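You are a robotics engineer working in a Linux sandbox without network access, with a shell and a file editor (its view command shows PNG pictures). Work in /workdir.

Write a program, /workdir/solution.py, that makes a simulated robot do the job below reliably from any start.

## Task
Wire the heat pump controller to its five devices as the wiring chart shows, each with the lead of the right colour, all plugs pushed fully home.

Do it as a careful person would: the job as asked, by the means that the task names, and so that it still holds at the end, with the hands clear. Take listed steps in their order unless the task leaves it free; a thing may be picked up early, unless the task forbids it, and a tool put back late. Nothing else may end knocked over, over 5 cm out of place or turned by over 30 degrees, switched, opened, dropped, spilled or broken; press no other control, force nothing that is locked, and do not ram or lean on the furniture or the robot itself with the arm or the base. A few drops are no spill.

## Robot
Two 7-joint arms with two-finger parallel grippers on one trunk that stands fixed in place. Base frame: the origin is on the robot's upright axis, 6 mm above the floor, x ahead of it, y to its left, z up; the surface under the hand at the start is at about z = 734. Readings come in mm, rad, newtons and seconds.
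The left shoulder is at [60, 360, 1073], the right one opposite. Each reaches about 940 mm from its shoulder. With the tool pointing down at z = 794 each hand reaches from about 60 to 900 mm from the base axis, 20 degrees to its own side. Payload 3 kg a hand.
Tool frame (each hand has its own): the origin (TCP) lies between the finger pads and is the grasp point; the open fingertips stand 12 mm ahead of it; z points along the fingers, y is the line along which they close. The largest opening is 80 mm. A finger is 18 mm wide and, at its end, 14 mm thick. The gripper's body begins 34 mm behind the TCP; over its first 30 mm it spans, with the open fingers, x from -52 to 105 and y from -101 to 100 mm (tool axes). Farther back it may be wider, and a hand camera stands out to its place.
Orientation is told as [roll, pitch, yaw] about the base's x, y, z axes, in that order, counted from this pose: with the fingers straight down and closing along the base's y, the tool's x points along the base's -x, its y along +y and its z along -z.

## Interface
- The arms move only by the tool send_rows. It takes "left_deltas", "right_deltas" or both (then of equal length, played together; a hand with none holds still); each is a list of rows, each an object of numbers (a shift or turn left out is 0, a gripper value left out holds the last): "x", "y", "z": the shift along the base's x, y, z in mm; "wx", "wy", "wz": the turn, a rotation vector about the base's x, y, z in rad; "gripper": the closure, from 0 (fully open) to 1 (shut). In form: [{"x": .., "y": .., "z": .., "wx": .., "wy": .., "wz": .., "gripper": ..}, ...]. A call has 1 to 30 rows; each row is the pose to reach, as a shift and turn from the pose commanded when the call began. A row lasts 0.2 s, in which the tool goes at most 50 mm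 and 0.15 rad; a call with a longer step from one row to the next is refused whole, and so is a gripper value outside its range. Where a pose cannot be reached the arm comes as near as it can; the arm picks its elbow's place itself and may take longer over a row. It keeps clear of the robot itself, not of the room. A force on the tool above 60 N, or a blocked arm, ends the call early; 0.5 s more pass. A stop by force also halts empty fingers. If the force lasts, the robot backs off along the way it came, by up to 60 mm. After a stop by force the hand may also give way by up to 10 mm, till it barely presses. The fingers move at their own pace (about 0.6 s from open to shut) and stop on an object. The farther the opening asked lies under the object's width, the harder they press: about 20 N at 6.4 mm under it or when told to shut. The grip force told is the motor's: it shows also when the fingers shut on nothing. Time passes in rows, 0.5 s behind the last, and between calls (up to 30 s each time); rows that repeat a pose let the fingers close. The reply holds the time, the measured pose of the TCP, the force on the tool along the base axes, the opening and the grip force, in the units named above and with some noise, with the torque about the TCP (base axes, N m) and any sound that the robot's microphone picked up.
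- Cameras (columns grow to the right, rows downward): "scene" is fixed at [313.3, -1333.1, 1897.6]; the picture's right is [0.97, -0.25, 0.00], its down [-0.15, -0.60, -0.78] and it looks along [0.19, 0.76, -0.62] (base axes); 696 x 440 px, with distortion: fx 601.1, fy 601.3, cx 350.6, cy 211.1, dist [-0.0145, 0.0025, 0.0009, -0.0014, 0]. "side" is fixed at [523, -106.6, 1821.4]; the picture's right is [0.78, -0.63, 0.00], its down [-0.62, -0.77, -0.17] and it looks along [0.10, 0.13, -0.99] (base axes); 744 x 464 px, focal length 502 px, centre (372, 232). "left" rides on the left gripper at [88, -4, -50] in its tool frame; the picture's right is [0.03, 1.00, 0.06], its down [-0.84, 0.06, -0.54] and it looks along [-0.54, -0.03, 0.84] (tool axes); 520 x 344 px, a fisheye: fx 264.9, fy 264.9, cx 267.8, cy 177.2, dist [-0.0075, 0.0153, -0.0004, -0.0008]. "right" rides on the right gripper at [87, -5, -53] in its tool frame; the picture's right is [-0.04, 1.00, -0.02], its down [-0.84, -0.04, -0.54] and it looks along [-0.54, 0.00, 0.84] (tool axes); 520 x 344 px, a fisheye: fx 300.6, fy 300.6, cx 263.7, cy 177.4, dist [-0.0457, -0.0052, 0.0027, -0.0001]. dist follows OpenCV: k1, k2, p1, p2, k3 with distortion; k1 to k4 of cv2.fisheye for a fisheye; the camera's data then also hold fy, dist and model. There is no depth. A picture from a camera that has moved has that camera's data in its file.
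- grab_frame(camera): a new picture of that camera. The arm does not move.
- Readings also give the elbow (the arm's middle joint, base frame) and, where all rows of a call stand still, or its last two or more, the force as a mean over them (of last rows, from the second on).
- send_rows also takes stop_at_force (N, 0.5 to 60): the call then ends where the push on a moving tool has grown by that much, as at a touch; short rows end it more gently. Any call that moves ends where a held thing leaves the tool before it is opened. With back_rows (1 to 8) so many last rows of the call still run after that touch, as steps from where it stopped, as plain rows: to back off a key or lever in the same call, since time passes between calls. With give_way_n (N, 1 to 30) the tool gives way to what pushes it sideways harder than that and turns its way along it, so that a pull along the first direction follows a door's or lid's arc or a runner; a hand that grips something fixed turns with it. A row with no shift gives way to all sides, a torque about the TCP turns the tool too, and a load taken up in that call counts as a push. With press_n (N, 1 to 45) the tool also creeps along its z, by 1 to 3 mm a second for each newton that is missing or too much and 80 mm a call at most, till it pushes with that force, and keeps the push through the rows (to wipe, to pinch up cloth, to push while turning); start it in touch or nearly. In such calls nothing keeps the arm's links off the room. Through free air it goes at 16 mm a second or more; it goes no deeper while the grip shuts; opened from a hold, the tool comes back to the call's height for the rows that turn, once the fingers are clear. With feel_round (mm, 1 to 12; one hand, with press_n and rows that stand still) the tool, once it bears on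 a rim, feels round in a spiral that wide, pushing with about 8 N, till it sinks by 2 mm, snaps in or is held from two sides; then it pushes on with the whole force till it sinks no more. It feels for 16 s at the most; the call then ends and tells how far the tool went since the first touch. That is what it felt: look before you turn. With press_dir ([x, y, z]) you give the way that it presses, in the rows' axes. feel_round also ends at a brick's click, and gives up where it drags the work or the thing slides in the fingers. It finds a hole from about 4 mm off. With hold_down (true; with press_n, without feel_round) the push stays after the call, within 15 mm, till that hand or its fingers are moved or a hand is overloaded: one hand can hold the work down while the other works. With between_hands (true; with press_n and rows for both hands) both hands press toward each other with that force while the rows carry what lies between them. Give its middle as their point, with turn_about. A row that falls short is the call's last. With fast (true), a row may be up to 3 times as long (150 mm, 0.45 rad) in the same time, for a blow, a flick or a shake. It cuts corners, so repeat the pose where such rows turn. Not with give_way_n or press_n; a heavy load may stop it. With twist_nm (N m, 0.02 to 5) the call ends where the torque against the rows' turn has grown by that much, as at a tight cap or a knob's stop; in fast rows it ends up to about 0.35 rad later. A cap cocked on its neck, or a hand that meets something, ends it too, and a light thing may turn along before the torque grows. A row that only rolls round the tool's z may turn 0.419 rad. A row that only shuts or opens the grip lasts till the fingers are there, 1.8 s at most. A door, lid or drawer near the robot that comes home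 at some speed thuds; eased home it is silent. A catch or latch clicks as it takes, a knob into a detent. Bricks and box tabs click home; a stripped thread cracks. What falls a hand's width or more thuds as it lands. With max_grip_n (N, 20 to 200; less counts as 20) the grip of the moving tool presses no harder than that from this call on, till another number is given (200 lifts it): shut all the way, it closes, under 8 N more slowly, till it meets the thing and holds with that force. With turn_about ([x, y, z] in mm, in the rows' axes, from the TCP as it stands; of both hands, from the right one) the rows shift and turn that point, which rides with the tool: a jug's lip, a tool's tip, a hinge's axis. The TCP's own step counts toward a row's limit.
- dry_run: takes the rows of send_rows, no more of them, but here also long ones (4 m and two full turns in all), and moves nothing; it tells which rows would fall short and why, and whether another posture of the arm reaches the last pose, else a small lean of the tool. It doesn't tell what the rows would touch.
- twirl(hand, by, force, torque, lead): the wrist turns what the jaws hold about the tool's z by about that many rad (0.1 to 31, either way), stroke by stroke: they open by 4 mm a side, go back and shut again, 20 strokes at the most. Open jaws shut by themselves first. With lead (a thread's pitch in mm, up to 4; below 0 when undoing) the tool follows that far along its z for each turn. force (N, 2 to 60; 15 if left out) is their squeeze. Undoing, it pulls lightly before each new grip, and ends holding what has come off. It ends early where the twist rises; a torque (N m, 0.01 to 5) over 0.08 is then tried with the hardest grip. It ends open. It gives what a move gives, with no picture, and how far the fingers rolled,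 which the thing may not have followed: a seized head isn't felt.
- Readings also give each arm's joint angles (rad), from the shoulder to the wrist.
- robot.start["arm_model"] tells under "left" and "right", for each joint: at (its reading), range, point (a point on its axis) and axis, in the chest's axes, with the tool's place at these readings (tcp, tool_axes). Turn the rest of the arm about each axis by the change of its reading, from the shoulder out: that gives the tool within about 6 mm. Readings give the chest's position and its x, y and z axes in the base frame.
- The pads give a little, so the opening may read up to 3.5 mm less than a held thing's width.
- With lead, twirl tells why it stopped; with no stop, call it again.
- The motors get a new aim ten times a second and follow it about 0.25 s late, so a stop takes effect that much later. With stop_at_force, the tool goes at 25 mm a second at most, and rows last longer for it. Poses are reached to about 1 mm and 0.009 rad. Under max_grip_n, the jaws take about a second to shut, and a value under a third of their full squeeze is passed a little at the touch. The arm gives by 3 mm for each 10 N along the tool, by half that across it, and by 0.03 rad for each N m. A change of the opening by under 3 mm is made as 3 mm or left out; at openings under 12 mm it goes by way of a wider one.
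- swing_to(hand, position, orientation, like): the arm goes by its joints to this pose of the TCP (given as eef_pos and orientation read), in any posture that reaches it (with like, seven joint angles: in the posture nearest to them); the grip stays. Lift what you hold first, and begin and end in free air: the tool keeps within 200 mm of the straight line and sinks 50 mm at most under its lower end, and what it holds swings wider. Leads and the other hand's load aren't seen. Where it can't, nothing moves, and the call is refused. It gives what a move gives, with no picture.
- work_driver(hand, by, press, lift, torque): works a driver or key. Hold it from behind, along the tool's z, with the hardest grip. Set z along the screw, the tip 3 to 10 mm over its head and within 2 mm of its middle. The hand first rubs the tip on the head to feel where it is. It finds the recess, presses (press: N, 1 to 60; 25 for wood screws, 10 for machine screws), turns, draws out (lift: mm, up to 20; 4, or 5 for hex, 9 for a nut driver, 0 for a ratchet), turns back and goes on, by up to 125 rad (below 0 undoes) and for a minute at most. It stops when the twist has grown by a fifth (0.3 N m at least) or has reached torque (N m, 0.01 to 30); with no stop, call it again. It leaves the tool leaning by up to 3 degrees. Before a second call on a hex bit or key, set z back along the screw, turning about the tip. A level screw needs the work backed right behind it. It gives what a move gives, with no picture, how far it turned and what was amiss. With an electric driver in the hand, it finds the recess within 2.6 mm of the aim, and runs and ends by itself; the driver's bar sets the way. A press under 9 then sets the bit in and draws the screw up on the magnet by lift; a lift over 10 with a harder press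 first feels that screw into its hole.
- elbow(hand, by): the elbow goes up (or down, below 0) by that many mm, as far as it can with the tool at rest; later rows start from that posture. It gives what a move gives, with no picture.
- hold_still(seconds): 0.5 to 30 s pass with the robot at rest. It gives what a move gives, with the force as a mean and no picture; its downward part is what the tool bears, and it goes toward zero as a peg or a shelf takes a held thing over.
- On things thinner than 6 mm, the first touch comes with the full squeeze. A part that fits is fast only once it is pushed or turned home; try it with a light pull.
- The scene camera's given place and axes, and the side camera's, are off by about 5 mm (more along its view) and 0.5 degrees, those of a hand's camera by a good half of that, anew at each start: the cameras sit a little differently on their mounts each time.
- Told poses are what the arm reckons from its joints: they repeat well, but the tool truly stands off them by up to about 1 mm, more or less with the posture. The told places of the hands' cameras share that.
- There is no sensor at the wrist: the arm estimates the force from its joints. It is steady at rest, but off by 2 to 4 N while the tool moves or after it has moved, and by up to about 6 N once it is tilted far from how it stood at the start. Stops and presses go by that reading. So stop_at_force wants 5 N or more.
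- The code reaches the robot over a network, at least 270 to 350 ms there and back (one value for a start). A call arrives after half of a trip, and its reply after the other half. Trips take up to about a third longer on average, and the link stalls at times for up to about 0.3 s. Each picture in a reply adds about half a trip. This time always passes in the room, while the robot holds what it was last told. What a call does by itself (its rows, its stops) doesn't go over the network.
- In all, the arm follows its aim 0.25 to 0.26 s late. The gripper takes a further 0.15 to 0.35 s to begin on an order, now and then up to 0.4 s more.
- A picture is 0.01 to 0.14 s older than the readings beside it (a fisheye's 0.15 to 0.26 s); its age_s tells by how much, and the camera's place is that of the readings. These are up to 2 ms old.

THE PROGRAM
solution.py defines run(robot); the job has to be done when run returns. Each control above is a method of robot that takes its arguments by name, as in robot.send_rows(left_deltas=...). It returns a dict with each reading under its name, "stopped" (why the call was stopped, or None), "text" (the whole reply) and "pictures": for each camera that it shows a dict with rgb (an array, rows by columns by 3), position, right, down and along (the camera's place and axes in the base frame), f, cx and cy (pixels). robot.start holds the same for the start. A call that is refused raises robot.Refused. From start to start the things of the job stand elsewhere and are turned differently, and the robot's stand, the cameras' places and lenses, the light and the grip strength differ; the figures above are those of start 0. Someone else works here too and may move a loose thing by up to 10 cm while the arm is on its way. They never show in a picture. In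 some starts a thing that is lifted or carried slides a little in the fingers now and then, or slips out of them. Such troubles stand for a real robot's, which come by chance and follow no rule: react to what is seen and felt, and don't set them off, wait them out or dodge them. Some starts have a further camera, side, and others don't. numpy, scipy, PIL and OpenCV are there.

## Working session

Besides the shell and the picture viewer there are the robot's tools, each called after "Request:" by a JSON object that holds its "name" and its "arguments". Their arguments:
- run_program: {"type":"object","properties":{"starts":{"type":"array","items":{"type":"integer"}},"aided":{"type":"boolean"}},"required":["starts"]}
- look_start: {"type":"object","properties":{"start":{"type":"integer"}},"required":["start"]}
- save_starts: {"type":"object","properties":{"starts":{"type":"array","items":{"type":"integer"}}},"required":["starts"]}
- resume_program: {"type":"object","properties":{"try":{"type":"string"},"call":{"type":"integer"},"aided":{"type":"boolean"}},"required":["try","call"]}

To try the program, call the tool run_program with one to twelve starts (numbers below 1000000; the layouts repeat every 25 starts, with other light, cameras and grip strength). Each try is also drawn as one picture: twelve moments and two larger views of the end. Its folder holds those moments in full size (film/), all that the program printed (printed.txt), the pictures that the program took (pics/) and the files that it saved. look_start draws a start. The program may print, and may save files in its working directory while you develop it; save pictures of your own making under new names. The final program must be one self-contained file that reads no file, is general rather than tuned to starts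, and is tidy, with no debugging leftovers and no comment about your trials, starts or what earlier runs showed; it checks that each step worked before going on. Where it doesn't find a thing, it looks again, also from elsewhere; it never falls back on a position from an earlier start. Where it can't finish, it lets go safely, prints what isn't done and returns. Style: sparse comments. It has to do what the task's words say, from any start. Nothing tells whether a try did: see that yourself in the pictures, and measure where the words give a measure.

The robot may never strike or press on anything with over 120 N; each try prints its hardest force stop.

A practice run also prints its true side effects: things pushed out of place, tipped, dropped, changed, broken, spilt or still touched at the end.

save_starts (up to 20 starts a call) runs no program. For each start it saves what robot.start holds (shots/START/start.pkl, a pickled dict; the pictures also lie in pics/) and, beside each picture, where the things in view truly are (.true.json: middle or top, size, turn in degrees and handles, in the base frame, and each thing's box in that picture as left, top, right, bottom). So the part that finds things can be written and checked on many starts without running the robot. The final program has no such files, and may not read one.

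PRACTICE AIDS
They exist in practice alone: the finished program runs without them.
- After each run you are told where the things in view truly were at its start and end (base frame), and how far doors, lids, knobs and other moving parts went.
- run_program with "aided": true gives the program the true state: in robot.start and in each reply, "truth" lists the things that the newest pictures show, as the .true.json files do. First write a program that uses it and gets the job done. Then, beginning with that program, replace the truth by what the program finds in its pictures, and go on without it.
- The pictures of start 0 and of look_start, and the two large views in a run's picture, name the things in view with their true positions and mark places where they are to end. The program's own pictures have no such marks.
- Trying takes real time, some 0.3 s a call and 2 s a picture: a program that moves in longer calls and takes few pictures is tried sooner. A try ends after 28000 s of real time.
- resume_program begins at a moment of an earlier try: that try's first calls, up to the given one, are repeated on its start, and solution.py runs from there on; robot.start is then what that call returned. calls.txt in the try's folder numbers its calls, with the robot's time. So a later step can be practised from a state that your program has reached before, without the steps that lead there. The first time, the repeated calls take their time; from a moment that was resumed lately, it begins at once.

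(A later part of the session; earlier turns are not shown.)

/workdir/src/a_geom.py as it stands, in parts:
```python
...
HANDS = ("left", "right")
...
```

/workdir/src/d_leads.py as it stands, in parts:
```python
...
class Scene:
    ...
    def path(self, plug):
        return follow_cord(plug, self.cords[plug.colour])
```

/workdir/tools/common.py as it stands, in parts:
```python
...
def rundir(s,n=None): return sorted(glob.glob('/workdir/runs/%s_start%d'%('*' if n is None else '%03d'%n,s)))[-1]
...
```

```bash
cd /workdir && cat tools/common.py tools/seq.py tools/maps.py tools/resume.py tools/trace.py tmp/v8.py; ls runs/012_start8 runs/012_start8/film; du -sh runs; df -h . | tail -1
```

```text
import pickle,sys,glob,json,time,os
sys.path.insert(0,'/workdir/tools'); from mont import mont
for _f in sorted(glob.glob('/workdir/src/*.py')): exec(compile(open(_f).read(),_f,'exec'))
np.set_printoptions(precision=2,suppress=True,linewidth=170)
def load_views(path):
    out=[]
    for r in pickle.load(open(path,'rb')):
        c=list(r['pictures'])[0]; v=View(r['pictures'][c]); v.hand=c; v.truth=r.get('truth'); s=r['state']; v.state=s
        if c in HANDS: v.tcp=np.array(s[c+'_eef_pos']); v.tool=tool_axes(*s[c+'_orientation'])
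        out.append(v)
    return out
def note(*a): print(*a)
def read_log(path):
    f=open(path,'rb'); out=[]
    while True:
        try: name,kw,r=pickle.load(f)
        except Exception: return out
        if name!='start':
            for p in r['pictures'].values(): p['rgb']=cv2.imdecode(p['rgb'],1)
        out.append((name,kw,r))
class Replay:
    class Refused(Exception): pass
    class End(BaseException): pass
    def __init__(s,d,stop=None):
        s.log=read_log(d+'/log.pkl'); s.start=s.log[0][2]; s.n=0; s.stop=stop
    def __getattr__(s,name):
        def call(**kw):
            if s.n+1>=len(s.log) or s.n==s.stop: raise Replay.End()
            s.n+=1
            if s.log[s.n][0]!=name: print('diverged at',s.n); raise Replay.End()
            return s.log[s.n][2]
        return call
def rundir(s,n=None): return sorted(glob.glob('/workdir/runs/%s_start%d'%('*' if n is None else '%03d'%n,s)))[-1]
PAL=np.array([(255,0,0),(0,200,0),(0,60,255),(255,220,0),(255,255,255),(255,0,255),(50,50,50)],float)
def layer_img(v):
    im=np.clip(v.layers[:7].transpose(1,2,0)@PAL,0,255); im[v.layers[SHOWN]==0]=(90,60,30); return np.uint8(im)

VERBOSE=False
def true_plugs(tr):
    out=[]
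    for t in tr:
        if t['name'].endswith(' plug'):
            d=direction(np.radians(t['yaw']+90)); out.append(Plug(t['name'].split()[0],np.array(t['centre'])-4.5*d,d,t['tilt']))
    return out
def draw_map(row,clouds,plugs=(),k=1.0,extra=()):
    W,H=int(1000*k),int(520*k); im=np.full((H,W,3),70,np.uint8)
    P=lambda p:(int((500-row.side(p))*k),int((30+row.gap(p))*k)); Z=lambda p:(int((500-row.side(p))*k),int((510-(p[2]-row.table))*k))
    cv2.line(im,(0,int(30*k)),(W,int(30*k)),(0,0,0)); cv2.line(im,(0,int(510*k)),(W,int(510*k)),(0,0,0))
    for j in row.jacks: cv2.circle(im,P(j),5,(200,160,0),1)
    for c,pts in clouds.items():
        col=PAL[COLOURS.index(c)]
        for p in pts:
            cv2.circle(im,P(p),1,tuple(col*(0.6+0.4*min(1,(p[2]-row.table)/30))),-1); cv2.circle(im,Z(p),1,tuple(col),-1)
    for p in plugs:
        col=tuple(PAL[COLOURS.index(p.colour)])
        cv2.line(im,P(p.centre-6*p.axis),P(p.centre+12*p.axis),col,int(11*k)); cv2.line(im,P(p.centre-20*p.axis),P(p.centre+29*p.axis),(0,0,0),2)
    for p in extra: cv2.circle(im,P(p),1,(255,0,255),-1)
    return im
def draw_step(row,scene,steps,k=0.52):
    im=draw_map(row,scene.cords,scene.plugs,k)[:int(350*k)].copy()
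    P=lambda p:(int((500-row.side(p))*k),int((30+row.gap(p))*k))
    for st in steps:
        if st is None: continue
        for q,col in ((st.grip.pose,(255,0,255)),(st.target,(0,255,255))):
            if q is None: continue
            R=tool_axes(*q[3:]); w=st.grip.opening/2
            for sg in (1,-1): cv2.polylines(im,[np.int32([P(q[:3]+R@[x,sg*y,8]) for x,y in ((-9,w),(9,w),(9,w+14),(-9,w+14))])],True,col)
            cv2.line(im,P(q[:3]),P(q[:3]+R@[25,0,0]),col)
        cv2.line(im,P(st.grip.point),P(row.jacks[st.jack] if st.jack is not None else st.target[:3]),(120,160,160))
    return im
def load_scenes(d):
    out=[]
    for q in pickle.load(open(d+'/scenes.pkl','rb')):
        row=Row(q['jacks']); row.depth=q['depth']; sc=Scene.__new__(Scene); sc.cords=q['cords']; sc.loose=[Plug(*p) for p in q['loose']]; sc.plugged={j:Plug(*p) for j,p in q['plugged'].items()}
        st=q['step']; st=st and Step(st[5] if len(st)>5 else '',min(sc.plugs,key=lambda p:np.linalg.norm(p.centre-st[0][1])) if sc.plugs else Plug(*st[0]),Grip(*st[1]),*st[2:5])
        out.append((row,sc,st,q))
    return out
exec(open('/workdir/tools/common.py').read())
d=rundir(int(sys.argv[1])); Q=load_scenes(d)
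a,b=(int(sys.argv[2]),int(sys.argv[3])+1) if len(sys.argv)>3 else (0,len(Q))
Q=Q[a:b]; cols=3 if len(Q)>4 else 2
mont([draw_step(r,sc,[st],1.5/cols) for r,sc,st,q in Q],sys.argv[4] if len(sys.argv)>4 else '/workdir/tmp/a.png',cols,1,labels=['%d call %d'%(a+i,q[3]['n']) for i,q in enumerate(Q)])
exec(open('/workdir/tools/common.py').read())
ims=[];labs=[]
for a in sys.argv[2:]:
    s,ks=a.split(':'); Q=load_scenes(rundir(int(s)))
    for k in map(int,ks.split(',')):
        r,sc,st,q=Q[k]; ims.append(draw_step(r,sc,[st],0.5)); labs.append('%s/%d'%(s,k))
mont(ims,sys.argv[1],3,1,labels=labs)
# python3 tools/resume.py RUN START STEP [MAXSTEPS] -> builds solution.py that continues before that step's look; prints the call
exec(open('/workdir/tools/common.py').read())
n,s,i=map(int,sys.argv[1:4]); d=rundir(s,n); Q=pickle.load(open(d+'/scenes.pkl','rb')); q=Q[i]
L=read_log(d+'/log.pkl'); k=q['n']
open('/workdir/tmp/resume_extra.py','w').write('''

def _work(self):
    self.row=Row(np.array(%r)); self.row.depth=%r; self.wiring=%r
    self.arms.mounts={h:np.array(m) for h,m in %r.items()}; self.seated=dict.fromkeys(%r)
    self.wire_up()
Job.work=_work
MOST_STEPS=%s
'''%(q['jacks'].tolist(),q['depth'],q['wiring'],{h:m.tolist() for h,m in q['mounts'].items()},list(q.get('seated',q['plugged'])),sys.argv[4] if len(sys.argv)>4 else 30))
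os.system('/workdir/tools/build.sh debug tmp/resume_extra.py'); print(d,'call',k)
# trace.py RUN START hand colour a b : per call TCP, force and true plug poses in row frame
exec(open('/workdir/tools/common.py').read())
n,s=map(int,sys.argv[1:3]); d=rundir(s,n); L=read_log(d+'/log.pkl'); row=load_scenes(d)[0][0]; B=np.c_[row.normal,-row.right,UP]
args=sys.argv[3:]
F=lambda p,k=0:' '.join('%.*f'%(k,x) for x in (row.gap(np.array(p)),row.side(np.array(p)),p[2]-row.table))
while args:
    h,c,a,b=args[:4]; args=args[4:]; h={'L':'left','R':'right'}[h]; print('--',s,c)
    for k in range(int(a),int(b)+1):
        name,kw,r=L[k]
        if name=='grab_frame': continue
        tcp=np.array(r[h+'_eef_pos']); T=sorted([t for t in r.get('truth',[]) if t['name']==c+' plug'],key=lambda t:np.linalg.norm(t['centre']-tcp))
        j=row.jacks[np.linalg.norm(row.jacks-tcp,axis=1).argmin()]; near=T and np.linalg.norm(T[0]['centre']-j)<45 and T[0]['centre'][2]>row.table+30
        P=lambda t:'y%d t%d'%(np.degrees(wrap(np.radians(t['yaw']+90)-row.yaw)),t['tilt']-90)
        if near: print(k,'rel',*((T[0]['centre']-j)@B).round(1),P(T[0]),'tcp',*((tcp-j)@B).round(1),'F',*(r[h+'_wrist_force']@B).round(0),'T',*(r[h+'_ft_torque']@B).round(1),r.get('heard',''))
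        else: print(k,'tcp',F(tcp),'y%d'%np.degrees(r[h+'_orientation'][2]-row.yaw),'w',r[h+'_grip_width'],'F%.0f'%np.linalg.norm(r[h+'_wrist_force']),'|',' | '.join(F(t['centre'])+' '+P(t) for t in T),r.get('heard',''))
exec(open('tools/common.py').read())
_n=note
def note(*a):
    if a[0]!='jackfit': _n(*a)
S=pickle.load(open('tmp/survey.pkl','rb'))
W={'red': (2, 1), 'green': (3, 8), 'blue': (4, 0), 'yellow': (5, 9), 'white': (6, 7)}
ims=[]
for s in S:
    row,sv,tv,tr=S[s]
    for v in tv: v.opening=80; classify(v,row)
    row.depth=table_depth(tv,row); sc=Scene(tv,row,W); t=time.time()
    pl=Planner(row,W,sc,[]); print(s,len(sc.loose),end=' '); st=pl.next_step([],None)
    ims.append(draw_step(row,sc,[st],0.52))
    for v in tv: v.layers=None
print(time.time()-t)
mont(ims,'tmp/a.png',3,1,labels=[str(s) for s in S])
runs/012_start8:
calls.txt
film
film.png
log.pkl
out.txt
pics
printed.txt
scenes.pkl
solution.py

runs/012_start8/film:
00_0s.png
01_50s.png
02_110s.png
03_164s.png
04_230s.png
05_318s.png
06_490s.png
07_680s.png
08_840s.png
09_983s.png
10_1210s.png
11_1385s.png
1.7G	runs
/dev/vda        252G  3.4G   78G   5% /
```

```bash
cd /workdir && python3 tmp/v8.py 2>&1 | cut -c1-200 && tools/brief.sh 12 23 31 0 | cut -c1-150
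```

```text
0 10 options rP1.5/1.3 rP2.6/1.9 gP2.0/1.0 gLc4.4/9.4 bLc2.2/5.1 bLc2.3/5.1 yP1.4/-9.0 yP5.8/7.9 wP0.4/-8.6 wP5.4/6.9
2 10 options rP1.6/1.5 rP0.7/1.0 gP1.8/-8.5 gLc8.2/10.7 bP0.6/3.8 bLc3.1/5.0 yLc2.1/-0.4 yLc3.7/5.4 wP0.3/-14.6 wP6.3/4.4
8 10 options rLc4.3/2.1 rLc6.2/3.1 gLc3.0/6.3 gLc1.9/1.6 bP0.6/5.0 bLc4.7/7.0 yLc2.4/4.9 yLc2.5/4.9 wP2.9/4.4 wLc2.2/2.3
10 10 options rLc2.6/2.5 rP1.9/2.2 gP0.4/-6.0 gLc5.0/5.7 bP0.5/5.3 bP1.5/5.9 yL2.0/-4.0 yLc2.2/-3.1 wP0.7/-8.4 wP4.9/4.3
11 10 options rP1.0/1.2 rLc2.6/2.0 gLc3.6/7.3 gLc3.7/7.4 bLc6.8/7.1 yP0.6/-3.5 yP3.6/6.6 wLc3.7/5.5 wLc3.4/5.3
13 10 options rLc2.6/1.6 rLc3.9/2.3 gP0.3/-7.5 gP6.5/11.5 bLc5.8/7.1 bLc5.0/6.7 yP1.7/1.4 yP2.3/5.7 wP0.5/-6.6 wP4.3/6.3
14 10 options rLc3.8/4.4 rLc3.6/4.3 gLc2.6/6.2 gP1.0/5.4 bLc3.0/7.5 bLc3.8/7.8 yP1.1/-9.2 yP5.9/7.2 wP0.4/-8.0 wP4.5/5.4
16 10 options rLc4.5/3.4 rLc6.0/4.2 gP0.3/-7.4 gP6.2/10.6 bLc5.0/7.2 bLc4.1/6.7 yP1.7/-8.1 yLc5.6/6.2 wLc3.9/-0.9 wLc3.4/-1.5
22 10 options rLc3.1/1.9 rLc3.3/2.0 gP0.9/9.0 gP1.7/9.4 bLc2.8/5.8 bLc2.7/5.7 yP0.8/3.5 yP1.5/7.0 wP0.4/-11.9 wP6.4/7.1
23 10 options rP1.8/1.9 rP1.5/1.8 gP0.3/-3.6 gP5.7/10.1 bP2.2/6.3 bLc3.0/6.7 yP1.0/2.2 yP2.1/4.1 wP0.4/-9.3 wP5.1/5.0
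24 10 options rP2.1/1.7 rLc4.9/3.1 gLc2.0/7.0 gLc2.2/9.1 bP0.8/5.8 bLc4.1/7.5 yP0.4/3.4 yP1.3/3.9 wLc4.6/5.0 wLc2.3/-2.5
31 10 options rP1.3/1.0 rLc4.4/2.5 gP0.7/-5.7 gLc6.1/11.4 bLc2.2/5.6 bLc3.6/6.3 yP0.5/4.7 yP1.2/5.1 wP0.7/-6.2 wP4.5/5.8
1.5430190563201904
== runs/012_start23
0 @38 0+10 w(214,-246,7,107) R plug 6 c0.4/0.4 o24 w13.5 n5 1.8:28*
1 @64 1+9 g(211,162,7,-42) L plug 3 c0.3/0.3 o24 w13.5 n5 1.9:28*
2 @89 2+8 r(88,23,7,-62) L lay_ L62 c0.4/2.8 o22 w2.9
3 @108 2+8 r(30,45,7,-45) L lay_ L74 c0.2/2.7 o22 w2.9
4 @136 2+5 b(114,-137,6,87) R plug 4 c2.0/2.0 o39 w13.5 n6 3.6:30*
5 @162 3+7 y(194,39,7,-100) L lay_ L-50 c1.4/3.4 o15 w2.9
6 @180 3+7 r(94,349,7,62) L plug 1 c0.5/0.5 o28 w13.5 n12 7.3:26*
7 @215 4+6 r(20,205,44,0) L push 1 c0.2/0.2 o20 w6.5 n6 0.8:39*
8 @236 4+6 r(148,109,6,173) L plug 2 c0.9/1.1 o24 w13.3 n5 1.9:28*
9 @263 5+5 w(147,-227,7,-76) R plug 7 c0.4/0.4 o24 w13.5 n5 1.0:29*
10 @289 6+4 b(59,-90,6,-21) R lay_ L170 c0.5/3.1 o15 w2.9
11 @307 6+4 b(154,-135,7,-75) L plug 0 c0.5/0.5 o24 w13.5 n5 1.1:27*
12 @333 7+3 y(109,-32,15,-126) L plug 5 c1.6/2.6 o28 w13.5 <thud> <FAILED>
13 @350 7+3 y(95,-31,14,-104) L plug 5 c2.6/3.8 o39 w13.5 n7 6.9:25*
14 @378 8+2 y(20,-48,44,0) R push 5 c0.2/0.2 o20 w6.2 n6 0.8:35*
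15 @399 8+2 g(143,174,7,55) L lay_ L38 c0.1/2.2 o15 w3.1
16 @417 8+2 g(121,-80,9,-56) R lay_ L38 c0.1/2.0 o15 w2.9
17 @435 8+2 g(119,-239,10,-80) R plug 8 c0.9/0.9 o24 w13.5 n6 2.8:29*
18 @462 9+1 y(168,13,6,-181) R plug 9 c1.0/1.0 o33 w13.5 n5 1.8:30*
19 @489 10+0
== runs/012_start31
0 @38 0+10 w(209,-226,7,126) R plug 6 c0.4/0.7 o24 w13.0 n4 1.2:27*
1 @63 1+9 g(220,273,7,-141) L plug 3 c0.7/0.7 o24 w13.0 n5 1.6:29*
2 @89 2+8 r(118,78,7,-107) L plug 2 c0.8/1.6 o28 w13.0 n5 1.4:29*
3 @115 3+7 r(47,40,7,-36) L lay_ L158 c0.7/3.7 o15 w2.6
4 @134 3+7 r(104,231,7,45) L plug 1 c0.4/0.4 o24 w13.0 n5 1.0:30*
5 @159 4+6 b(35,-88,7,59) R lay_ L98 c0.1/2.8 o22 w2.3
6 @177 4+6 b(144,-42,16,111) R plug 4 c1.0/1.0 o28 w13.9 n5 0.7:29*
7 @203 5+5 b(53,-113,13,-4) R lay_ L98 c0.0/2.8 o15 w2.3
8 @221 5+5 w(43,-89,7,45) R lay_ L86 c-0.1/2.0 o15 w2.3
9 @239 5+5 w(101,-148,7,0) R plug 7 c0.2/0.2 o24 w13.0 n4 0.6:29*
10 @263 6+4 y(172,-17,7,-60) R plug 5 c2.0/2.1 o24 w13.0 <missed> <stopped> n5 -0.1:30*
11 @291 7+3 y(69,40,7,24) R lay_ L98 c0.3/3.0 o22 w2.3 <thud>
12 @319 7+3 y(122,-355,6,-48) R plug 9 c0.2/0.2 o24 w13.0 n5 0.5:33*
13 @344 8+2 g(144,-145,7,-60) R plug 8 c1.9/1.9 o24 <stopped> <touched early> <FAILED>
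14 @359 8+2 b(63,91,17,23) R lay_ L50 c0.1/1.8 o15 w2.3
15 @377 8+2 b(136,162,16,79) L plug 0 c1.6/1.6 o24 w13.3 n4 -0.2:28*
16 @402 9+1 g(152,-152,6,-59) R plug 8 c2.8/2.8 o33 w13.3 <pop> n6 2.4:30*
17 @438 9+0 w(21,-190,44,0) R haul L218 c-0.0/2.4 o15 w2.6
18 @457 9+1 w(204,-280,8,-105) R plug 6 c0.4/0.4 o24 w13.0 n10 0.9:39*
19 @491 10+0
== runs/012_start0
0 @38 0+10 y(221,-97,7,-124) R plug 9 c1.6/1.8 o39 w13.3 n5 5.4:19*
1 @64 1+9 y(20,-365,43,0) R push 9 c0.1/0.1 o20 w6.4 n6 1.3:41*
2 @85 1+9 w(217,-243,7,97) R plug 6 c0.4/0.4 o24 w13.1 n5 5.3:19*
3 @111 2+8 w(19,-96,44,0) R push 6 c0.1/0.1 o20 w6.4 n6 1.0:37*
4 @132 2+8 r(74,78,7,-58) L plug 2 c0.5/0.9 o28 w13.3 n5 5.9:18*
5 @157 3+7 r(20,96,44,0) L push 2 c0.1/0.1 o20 w6.2 n6 1.8:35*
6 @178 3+7 r(43,79,8,-7) L lay_ L206 c0.0/3.0 o15 w3.0
7 @196 3+7 r(44,82,7,-30) L lay_ L158 c-0.0/2.4 o15 w3.0
8 @214 3+7 g(203,133,9,-50) L plug 3 c5.2/5.2 o39 w13.3 n19 4.3:38 <FAILED>
9 @262 3+7 b(20,-189,8,50) R lay_ L98 c-0.0/2.3 o15 w3.2
10 @280 3+7 b(121,-71,7,69) R plug 4 c0.6/0.6 o24 w13.1 n5 5.5:21*
11 @315 4+6 b(20,0,44,0) R push 4 c1.4/1.4 o20 w6.0 n5 1.0:36*
12 @335 4+6 y(24,-152,8,50) R lay_ L146 c-0.1/2.9 o15 w3.0
13 @353 4+6 b(-0,-144,16,-19) R lay_ L134 c0.1/3.2 o15 w3.0
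14 @380 4+5 w(22,-238,8,2) R lay_ L38 c-0.1/1.7 o15 w3.0
15 @407 4+5 w(112,-304,7,-43) R plug 7 c0.3/0.3 o24 w13.1 n5 5.4:18*
16 @441 5+4 w(19,-190,44,0) R push 7 c0.1/0.1 o20 w6.4 n5 0.9:35*
17 @470 5+4 b(21,0,44,0) R haul L308 c0.3/0.3 o15 w3.0
18 @489 5+5 y(144,-183,7,58) R plug 5 c2.7/2.7 o39 w13.1 n5 5.8:20*
19 @514 6+4 y(20,-48,44,0) R push 5 c0.2/0.2 o20 w6.4 n5 1.1:34*
20 @534 6+4 g(114,169,7,21) L plug 3 c0.3/0.4 o24 w13.3 n6 8.5:19*
21 @560 7+3 g(20,48,44,0) L push 3 c0.2/0.2 o20 w6.2 n6 1.1:36*
22 @581 7+3 b(20,36,6,43) R lay_ L170 c1.5/4.6 o15 w3.2
23 @600 7+3 b(136,72,14,-43) L lay_ L38 c0.0/2.0 o15 w3.0
24 @618 7+3 b(93,140,12,80) L lay_ L86 c0.1/2.0 o15 w3.0
25 @636 7+3 b(148,197,7,136) L plug 0 c1.4/1.8 o24 w13.3 n5 5.5:19*
26 @663 8+2 b(20,315,43,0) L push 0 c0.0/0.0 o20 w6.2 n6 1.9:36*
27 @684 8+2 g(64,-83,7,26) R lay_ L98 c-0.0/2.0 o15 w3.0
28 @702 8+2 g(91,-37,7,-8) R plug 8 c0.9/0.9 o24 w13.6 n5 7.2:19*
29 @728 9+1 g(20,-275,43,0) R push 8 c0.1/0.1 o20 w6.2 n5 1.4:37*
30 @748 9+1 r(109,-148,8,-149) R lay_ L-38 c4.0/6.7 o22 w3.0
31 @766 9+1 r(240,-124,8,-113) L plug 1 c0.7/0.7 o28 w13.3 n5 6.1:19*
32 @792 10+0 r(20,205,44,0) L push 1 c2.7/2.7 o20 w6.0 n6 1.0:38*
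33 @813 10+0
```

View /workdir/tmp/a.png

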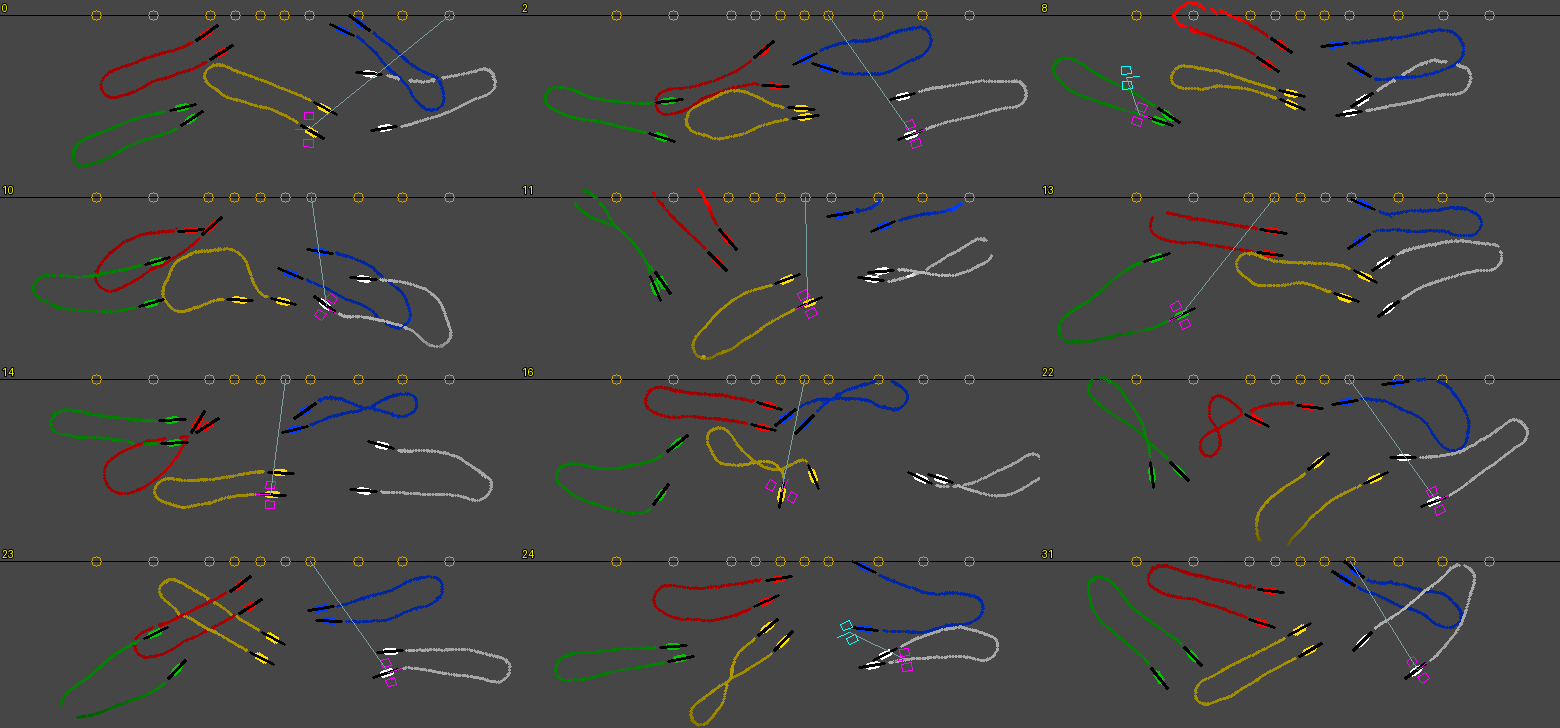

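```bash
cd /workdir && tools/brief.sh 12 8 11 13 | cut -c1-130 | awk '!(/push/ && n++>6)'
```

```text
== runs/012_start8
0 @38 0+10 g(203,273,8,-108) L lay_ L-38 c-0.0/1.9 o15 w1.6
1 @56 0+10 r(91,65,7,-123) L lay_ L-38 c0.8/4.2 o32 w2.2
2 @74 0+10 r(188,128,6,-122) L plug 2 c0.5/1.5 o24 w12.7 n11 2.6:40*
3 @109 1+9 r(59,33,7,-29) L plug 1 c0.6/0.6 o28 w12.7 n12 3.6:43*
4 @144 2+8 w(187,-99,7,98) R lay_ L-62 c0.1/2.2 o15 w1.6
5 @162 2+8 b(104,-116,7,65) R plug 4 c0.8/0.8 o28 w12.7 n5 1.0:28*
6 @187 3+7 g(183,281,7,-108) L plug 3 c0.4/0.4 o24 w12.7 n10 3.1:42*
7 @221 4+6 g(105,238,12,58) L lay_ L38 c0.0/2.8 o15 w1.6
8 @240 4+6 g(66,-177,6,-35) R plug 8 c0.4/0.4 o28 w12.7 n10 3.6:39*
9 @273 5+5 b(47,-59,6,18) L plug 0 c0.9/0.9 o28 w12.7 n4 -2.6:27 <missed> <stopped> n6 3.7:38*
10 @309 6+4 y(170,19,7,-111) R lay_ L-62 c1.7/3.6 o15 w2.5
11 @336 6+4 y(115,-103,11,-84) R plug 5 c0.9/1.7 o24 w12.7 n10 2.2:42*
12 @370 7+3 y(148,-16,7,-146) L lay_ L146 c3.5/5.9 o15 w0.0 <FAILED>
13 @386 7+3 r(21,95,43,0) L push 2 c0.1/0.1 o20 w4.0 n5 -3.3:38* <FAILED>
14 @406 7+3 r(21,95,43,0) L push 2 c1.6/1.6 o20 w4.0 n5 -3.5:40* <FAILED>
15 @426 7+3 r(21,95,43,0) L push 2 c3.1/3.1 o20 w4.0 n4 -3.1:35* <FAILED>
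16 @445 7+3 r(21,95,43,0) L push 2 c4.6/4.6 o20 w4.0 n5 -3.1:38* <FAILED>
17 @465 7+3 r(21,95,43,0) L push 2 c6.1/6.1 o20 w4.0 n5 -3.0:40* <FAILED>
18 @485 7+3 r(21,95,43,0) L push 2 c7.6/7.6 o20 w3.7 n4 -3.5:34* <FAILED>
19 @504 7+3 r(21,95,43,0) L push 2 c9.1/9.1 o20 w4.0 n4 -3.2:35* <FAILED>
32 @755 7+3 w(120,-8,12,-4) R plug 6 c4.7/4.7 o24 w12.4 n4 6.4:6
33 @779 7+3 y(160,-17,8,-161) R plug 9 c1.1/1.5 o28 w12.7 <out of reach>
== runs/012_start11
0 @38 0+10 y(204,-54,7,-66) R plug 5 c0.5/0.6 o24 w13.3 n5 0.2:28*
1 @64 1+9 r(120,122,8,-137) L plug 2 c0.5/1.0 o24 w13.3 n5 0.8:29*
2 @90 2+8 r(87,80,8,-7) L lay_ L86 c0.1/2.1 o15 w2.5
3 @108 2+8 r(102,69,9,17) L lay_ L170 c0.1/2.9 o15 w2.5
4 @126 2+8 r(60,78,10,-9) L lay_ L110 c0.1/2.1 o15 w2.5
5 @144 2+8 r(102,46,8,-32) L plug 1 c0.4/0.4 o24 w13.3 n5 0.9:34*
6 @169 3+7 y(98,-1,7,24) R plug 9 c0.4/0.4 o24 w13.3 n5 0.8:29*
7 @195 4+6 b(57,-196,7,105) R lay_ L-50 c2.8/4.7 o53 w2.5
8 @214 4+6 b(116,-27,8,99) R plug 4 c1.5/1.8 o28 w13.7 n5 1.9:30*
9 @240 5+5 b(20,-132,8,-24) R lay_ L50 c0.2/2.0 o22 w2.9
10 @258 5+5 b(129,-84,7,-60) L plug 0 c0.6/0.6 o28 w13.7 n4 -0.0:29*
11 @283 6+4 w(141,-199,8,97) R lay_ L-206 c0.0/4.2 o22 w2.5 <thud>
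12 @311 6+2 g(171,241,8,-160) L lay_ L98 c4.6/7.2 o53 w2.9
13 @340 6+2 g(148,300,11,-128) L lay_ L230 c-0.1/4.1 o15 w2.5
14 @368 6+2 g(179,168,9,2) L plug 3 c0.6/0.6 o24 w13.7 <thud> <FAILED>
15 @394 6+2 g(196,278,8,44) L plug 3 c1.0/2.1 o33 w13.7 n5 0.7:33*
16 @429 7+1 g(152,153,7,109) R plug 8 c4.6/4.6 o33 w13.3 n5 3.6:28*
17 @464 8+0
== runs/012_start13
0 @38 0+10 g(226,229,7,-64) L plug 3 c0.3/0.3 o24 w13.4 n5 1.0:34*
1 @64 1+9 w(211,-174,7,125) R plug 6 c0.5/0.5 o24 w13.4 n3 -6.7:30 <missed> <stopped> n6 1.9:42*
2 @99 2+8 r(108,62,8,-100) L lay_ L-122 c0.2/2.7 o22 w2.6
3 @117 2+8 r(99,148,8,-78) L plug 1 c1.7/1.9 o39 w13.4 n5 -0.5:29*
4 @142 3+7 r(140,156,8,-51) L plug 2 c0.4/0.4 o24 w13.4 n5 0.8:33*
5 @167 4+6 y(194,-94,7,-113) L plug 5 c0.7/1.7 o24 w13.3 n5 0.8:31*
6 @193 5+5 b(82,-118,7,122) R lay_ L98 c1.8/4.5 o53 w1.8
7 @211 5+5 b(171,-187,7,135) R plug 4 c0.8/0.8 o24 w13.4 n6 1.3:30*
8 @238 6+4 w(92,-156,6,-10) R plug 7 c0.3/0.3 o24 w13.4 n6 0.7:32*
9 @264 7+3 y(104,-131,7,-107) L lay_ L122 c0.3/2.4 o22 w2.2
10 @282 7+3 y(120,-197,12,-94) R lay_ L62 c0.1/1.8 o15 w2.2
11 @300 7+3 y(122,-234,9,-97) R plug 9 c0.7/0.7 o28 w13.6 n5 1.1:32*
12 @326 8+2 g(93,263,6,43) L lay_ L38 c-0.0/2.5 o15 w2.2
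13 @345 8+2 b(25,-118,7,31) R lay_ L98 c0.2/2.7 o15 w2.2
14 @363 8+2 b(92,-147,8,-39) L plug 0 c1.5/1.5 o28 w13.4 n4 -4.6:29 <missed> n4 -2.7:39 <FAILED>
15 @400 8+2 b(118,307,8,36) L plug 0 c0.2/0.2 o24 w13.4 n4 -4.4:29 <missed> <stopped> n6 -3.2:42 <missed> n5 -2.5:40 <FAILED>
16 @448 8+2 b(120,308,8,33) L plug 0 c1.0/1.0 o28 w13.4 n4 -4.0:30 <missed> <stopped> n5 -2.5:40 <missed> n5 -3.8:40 <FAILED>
17 @495 8+2 b(120,320,7,38) L plug 0 c0.6/0.6 o24 w13.4 n3 -4.5:28 <missed> <stopped> n6 -1.3:40*
18 @529 9+1 g(120,-42,8,-74) R plug 8 c4.8/4.8 o33 <stopped> w3.2 <FAILED>
38 @913 9+1 g(116,-48,8,-70) R plug 8 c5.3/5.3 o39 w13.1 <thud> <FAILED>
39 @930 9+1 g(124,-48,10,-75) R lay_ L-50 c2.3/4.4 o32 <out of reach> <FAILED>
41 @962 9+1 g(124,-49,10,-75) L lay_ L182 c0.1/4.3 o15 w2.2
42 @980 9+1 g(173,2,10,-109) R plug 8 c1.1/1.5 o28 <out of reach> <FAILED>
43 @994 9+1 g(173,2,11,-108) R plug 8 c2.8/2.8 o47 <out of reach> <FAILED>
44 @1006 9+1 g(174,2,10,-109) R lay_ L-38 c0.2/2.2 o15 <out of reach> <FAILED>
```

```bash
cd /workdir && cat > tmp/x1.py <<'E'
exec(open('tools/common.py').read())
def read_light(path):
    f=open(path,'rb'); out=[]
    while True:
        try: name,kw,r=pickle.load(f)
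        except Exception: return out
        r.pop('pictures',None); out.append((name,kw,r))
for s,rng in ((13,range(975,990)),(8,range(776,790))):
    L=read_light(rundir(s,12)+'/log.pkl')
    if s==13:
        m=L[0][2]['arm_model']; print(m.keys()); print(m['right'])
    for k in rng:
        if k>=len(L): break
        name,kw,r=L[k]
        if name=='send_rows':
            print(k,len(kw.get('right_deltas',[])),r['right_eef_pos'],r['right_orientation'],r['right_joint angles'],[l[:300] for l in r['text'].split('\n') if 'reach' in l])
    J=np.array([r['right_joint angles'] for n,kw,r in L if n=='send_rows' and abs(r['right_eef_pos'][1]+480)<5 and abs(r['right_eef_pos'][2]-1040)<5])
    print(J[::2])
E
python3 tmp/x1.py
```

```text
dict_keys(['left', 'right'])
{'at': [0.16877, -0.27489, 0.1576, 2.31047, 0.04677, 1.10287, 0.29897], 'range': [[-2.86234, 2.86234], [-1.72788, 1.72788], [-2.86234, 2.86234], [0.10472, 3.03687], [-2.86234, 2.86234], [-0.57596, 3.12414], [-3.64774, 2.07694]], 'point': [[60.0, -360.0, 0.0], [60.0, -360.0, 0.0], [-24.6, -374.4, 304.1], [50.6, -348.5, 326.3], [412.5, -232.8, 226.8], [412.5, -232.8, 226.8], [496.6, -206.9, 119.8]], 'axis': [[0.0, 0.0, 1.0], [-0.1679, 0.9858, 0.0], [-0.2677, -0.0456, 0.9624], [-0.3147, 0.9482, -0.0426], [0.8531, 0.2629, -0.4506], [-0.2949, 0.9555, -0.0008], [0.0006, -0.0006, -1.0]], 'slides': [False, False, False, False, False, False, False], 'tcp': [496.7, -207.0, 19.8], 'tool_axes': [[-1.0, -0.0004, -0.0006], [-0.0004, 1.0, -0.0006], [0.0006, -0.0006, -1.0]]}
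975 7 [623.6, -340.9, 957.3] [0.002, 0.15, -0.077] [1.972, -1.276, -1.525, 1.915, -1.166, 1.614, 0.819] []
978 9 [581.4, -56.6, 966.9] [-0.002, -0.002, -0.08] [2.491, -1.21, -1.562, 1.887, -1.225, 1.468, 1.299] []
981 24 [607.6, 15.0, 924.4] [0.001, -0.035, 2.883] [2.747, -1.431, -1.559, 1.625, -1.396, 1.581, -1.653] []
982 14 [617.6, 39.3, 908.9] [0.0, -0.04, -2.304] [2.855, -1.484, -1.55, 1.508, -1.47, 1.634, -2.756] ['right hand out of reach, approached as far as the arm can: row 10 (row 10: joint 1 at its end (1 is at the shoulder); short by 6.0 mm and 0.14 rad)']
983 3 [617.6, 39.3, 908.9] [0.0, -0.04, -2.306] [2.855, -1.484, -1.55, 1.508, -1.47, 1.634, -2.754] []
984 4 [617.1, 39.2, 927.5] [0.0, -0.04, -2.306] [2.855, -1.405, -1.583, 1.503, -1.389, 1.607, -2.763] []
985 24 [678.5, -131.9, 945.1] [0.003, 0.25, 1.021] [2.676, -1.213, -1.716, 1.445, -1.215, 1.728, -0.086] []
986 11 [700.5, -196.5, 952.5] [-0.005, 0.358, -0.078] [2.613, -1.239, -1.751, 1.257, -0.953, 1.77, 0.782] []
989 7 [624.0, -341.2, 957.4] [0.002, 0.152, -0.08] [1.97, -1.164, -1.583, 1.918, -1.08, 1.531, 0.787] []
[[-0.51 -0.34  0.22 ...  0.09  0.96 -0.36]
 [-0.51 -0.34  0.22 ...  0.09  0.96 -0.36]
 [-0.51 -0.34  0.22 ...  0.09  0.96 -0.36]
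 ...
 [ 1.29 -1.43 -1.16 ... -1.17  1.74  0.6 ]
 [ 1.29 -1.43 -1.16 ... -1.17  1.74  0.6 ]
 [ 1.29 -1.43 -1.16 ... -1.17  1.74  0.6 ]]
777 9 [595.4, -93.8, 972.6] [0.002, -0.002, -0.016] [2.405, -1.117, -1.595, 1.911, -1.147, 1.401, 1.148] []
780 24 [631.3, -26.8, 924.8] [0.001, -0.147, 2.92] [2.698, -1.417, -1.576, 1.552, -1.276, 1.606, -1.81] []
781 10 [640.1, -10.5, 857.4] [0.0, -0.18, -2.638] [2.841, -1.48, -1.662, 1.405, -1.365, 1.644, -2.548] []
783 8 [640.5, -10.2, 779.5] [-0.002, -0.18, -2.638] [2.859, -1.597, -1.717, 1.377, -1.468, 1.571, -2.559] []
784 5 [640.3, -10.4, 757.6] [-0.002, -0.178, -2.637] [2.857, -1.691, -1.665, 1.361, -1.571, 1.602, -2.562] []
785 3 [640.2, -10.5, 757.5] [-0.002, -0.178, -2.632] [2.857, -1.691, -1.667, 1.361, -1.571, 1.602, -2.567] []
786 24 [640.0, -11.4, 974.9] [-0.002, -0.18, -2.63] [2.857, -1.335, -1.557, 1.344, -1.244, 1.787, -2.571] ['right hand out of reach, approached as far as the arm can: row 10 (row 10: joint 1 at its end (1 is at the shoulder); short by 8.0 mm and 0.0 rad)']
[[-0.58 -0.34  0.28 ...  0.11  0.97 -0.38]
 [-0.58 -0.34  0.28 ...  0.11  0.97 -0.38]
 [-0.58 -0.34  0.28 ...  0.11  0.97 -0.38]
 ...
 [ 1.11 -1.06 -1.17 ... -0.95  1.42  0.45]
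 [ 1.11 -1.06 -1.17 ... -0.95  1.42  0.45]
 [ 1.11 -1.06 -1.17 ... -0.95  1.42  0.45]]
```

```bash
cd /workdir && cat >> tools/common.py <<'E'
def read_light(path):
    if os.path.exists(path+'.light') and os.path.getmtime(path+'.light')>os.path.getmtime(path): return pickle.load(open(path+'.light','rb'))
    f=open(path,'rb'); out=[]
    while True:
        try: name,kw,r=pickle.load(f)
        except Exception: break
        r.pop('pictures',None); out.append((name,kw,r))
    pickle.dump(out,open(path+'.light','wb')); return out
E
cat > tmp/x1.py <<'E'
exec(open('tools/common.py').read())
for s in (13,8,23,0):
    d=rundir(s,12); L=read_light(d+'/log.pkl'); Q=pickle.load(open(d+'/scenes.pkl','rb'))
    for h in HANDS:
        o=[]
        for q in Q[::2]:
            k=q['n']
            while L[k][0]!='send_rows': k-=1
            r=L[k][2]; o.append('%.1f/%d'%(r[h+'_joint angles'][2],r[h+'_elbow'][2]-1073))
        print(s,h,' '.join(o))
E
python3 tmp/x1.py
```

```text
13 left 0.2/249 0.2/250 0.2/250 0.0/250 0.0/250 0.0/251 0.0/250 0.0/251 -0.0/252 -0.1/250 -0.1/251 -0.1/250 -0.1/251 -0.1/250 -0.1/251 -0.1/250 -0.1/251 -0.1/250 -0.1/251 -0.1/251 -0.1/250 -0.2/250 -0.2/249
13 right 0.6/275 0.6/277 0.4/278 0.2/279 0.2/280 0.2/281 0.1/281 0.1/281 -0.1/280 -0.3/279 -0.3/280 -0.5/276 -1.0/259 -1.9/234 -1.9/220 -1.8/203 -1.8/189 -1.7/180 -1.7/169 -1.7/162 -1.5/88 -1.6/112 -1.7/174
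8 left 0.3/262 0.3/261 0.1/263 0.1/263 0.1/263 0.1/263 0.2/261 0.1/263 0.1/263 -0.0/263 -0.1/263 -0.1/263 -0.1/263 -0.1/263 -0.1/263 -0.1/263 -0.1/263
8 right 0.7/277 0.5/282 0.4/282 0.5/282 0.3/283 0.3/283 0.3/283 0.1/285 0.1/285 -0.1/284 -0.2/284 -0.4/282 -0.8/276 -2.0/249 -1.9/229 -1.8/212 -1.8/199
23 left 0.2/283 0.2/283 0.2/282 -0.0/284 -0.1/284 -0.1/283 -0.2/283 -0.2/283 -0.2/282 -0.3/283
23 right 0.7/285 0.6/288 0.3/128 0.4/289 0.2/291 0.2/291 0.2/290 0.1/291 0.1/290 0.2/291
0 left 0.2/288 0.2/288 0.1/288 0.1/288 0.1/288 0.1/288 0.1/287 0.1/291 0.4/291 0.7/282 0.7/281 0.6/283 0.6/284 0.4/285 0.4/287 0.4/286 0.2/286
0 right 0.8/278 -0.2/284 -0.1/285 -0.2/285 -0.4/284 -0.5/282 -0.5/283 -0.4/126 -0.4/123 -0.6/281 -0.4/283 -0.7/279 -0.9/273 -1.9/234 -1.7/185 -1.7/175 -1.7/174
```

```bash
cd /workdir && for d in runs/012_*; do echo $d $(stat -c '%w' $d/log.pkl | cut -c12-19) $(stat -c '%y' $d/log.pkl | cut -c12-19) $(ls $d/pics | wc -l) $(stat -c '%y' $d/pics/$(ls $d/pics | head -1)| cut -c12-19) $(stat -c '%y' $d/pics/$(ls $d/pics | tail -1)| cut -c12-19) $(grep STEP $d/out.txt | tail -1 | cut -c1-40); done; cat runs/012_start23/printed.txt | head; cat shots/0/pics/*scene.true.json | python3 -c "
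import json,sys
for t in json.load(sys.stdin): print(t if 'plug' not in t['name'] else '')" | grep . | cut -c1-220
```

```text
runs/012_start0 06:26:03 07:00:55 608 00:00:00 00:00:00 [813 122s] STEP 33 t=1438 in 10 loose 0
runs/012_start11 06:26:41 06:45:49 386 00:00:00 00:00:00 [464 80s] STEP 17 t=867 in 8 loose 0
runs/012_start13 06:26:04 07:10:04 708 00:00:00 00:00:00 [1006 103s] STEP 44 t=1845 in 9 loose 1
runs/012_start23 06:25:53 06:49:25 360 00:00:00 00:00:00 [489 79s] STEP 19 t=916 in 10 loose 0
runs/012_start31 06:26:06 06:48:45 374 00:00:00 00:00:00 [491 71s] STEP 19 t=898 in 10 loose 0
runs/012_start8 06:26:41 06:57:57 564 00:00:00 00:00:00 [779 102s] STEP 33 t=1364 in 7 loose 3 yTraceback (most recent call last):
  File "<string>", line 3, in <module>
    for t in json.load(sys.stdin): print(t if 'plug' not in t['name'] else '')
                                                            ~^^^^^^^^
TypeError: string indices must be integers, not 'str'
```

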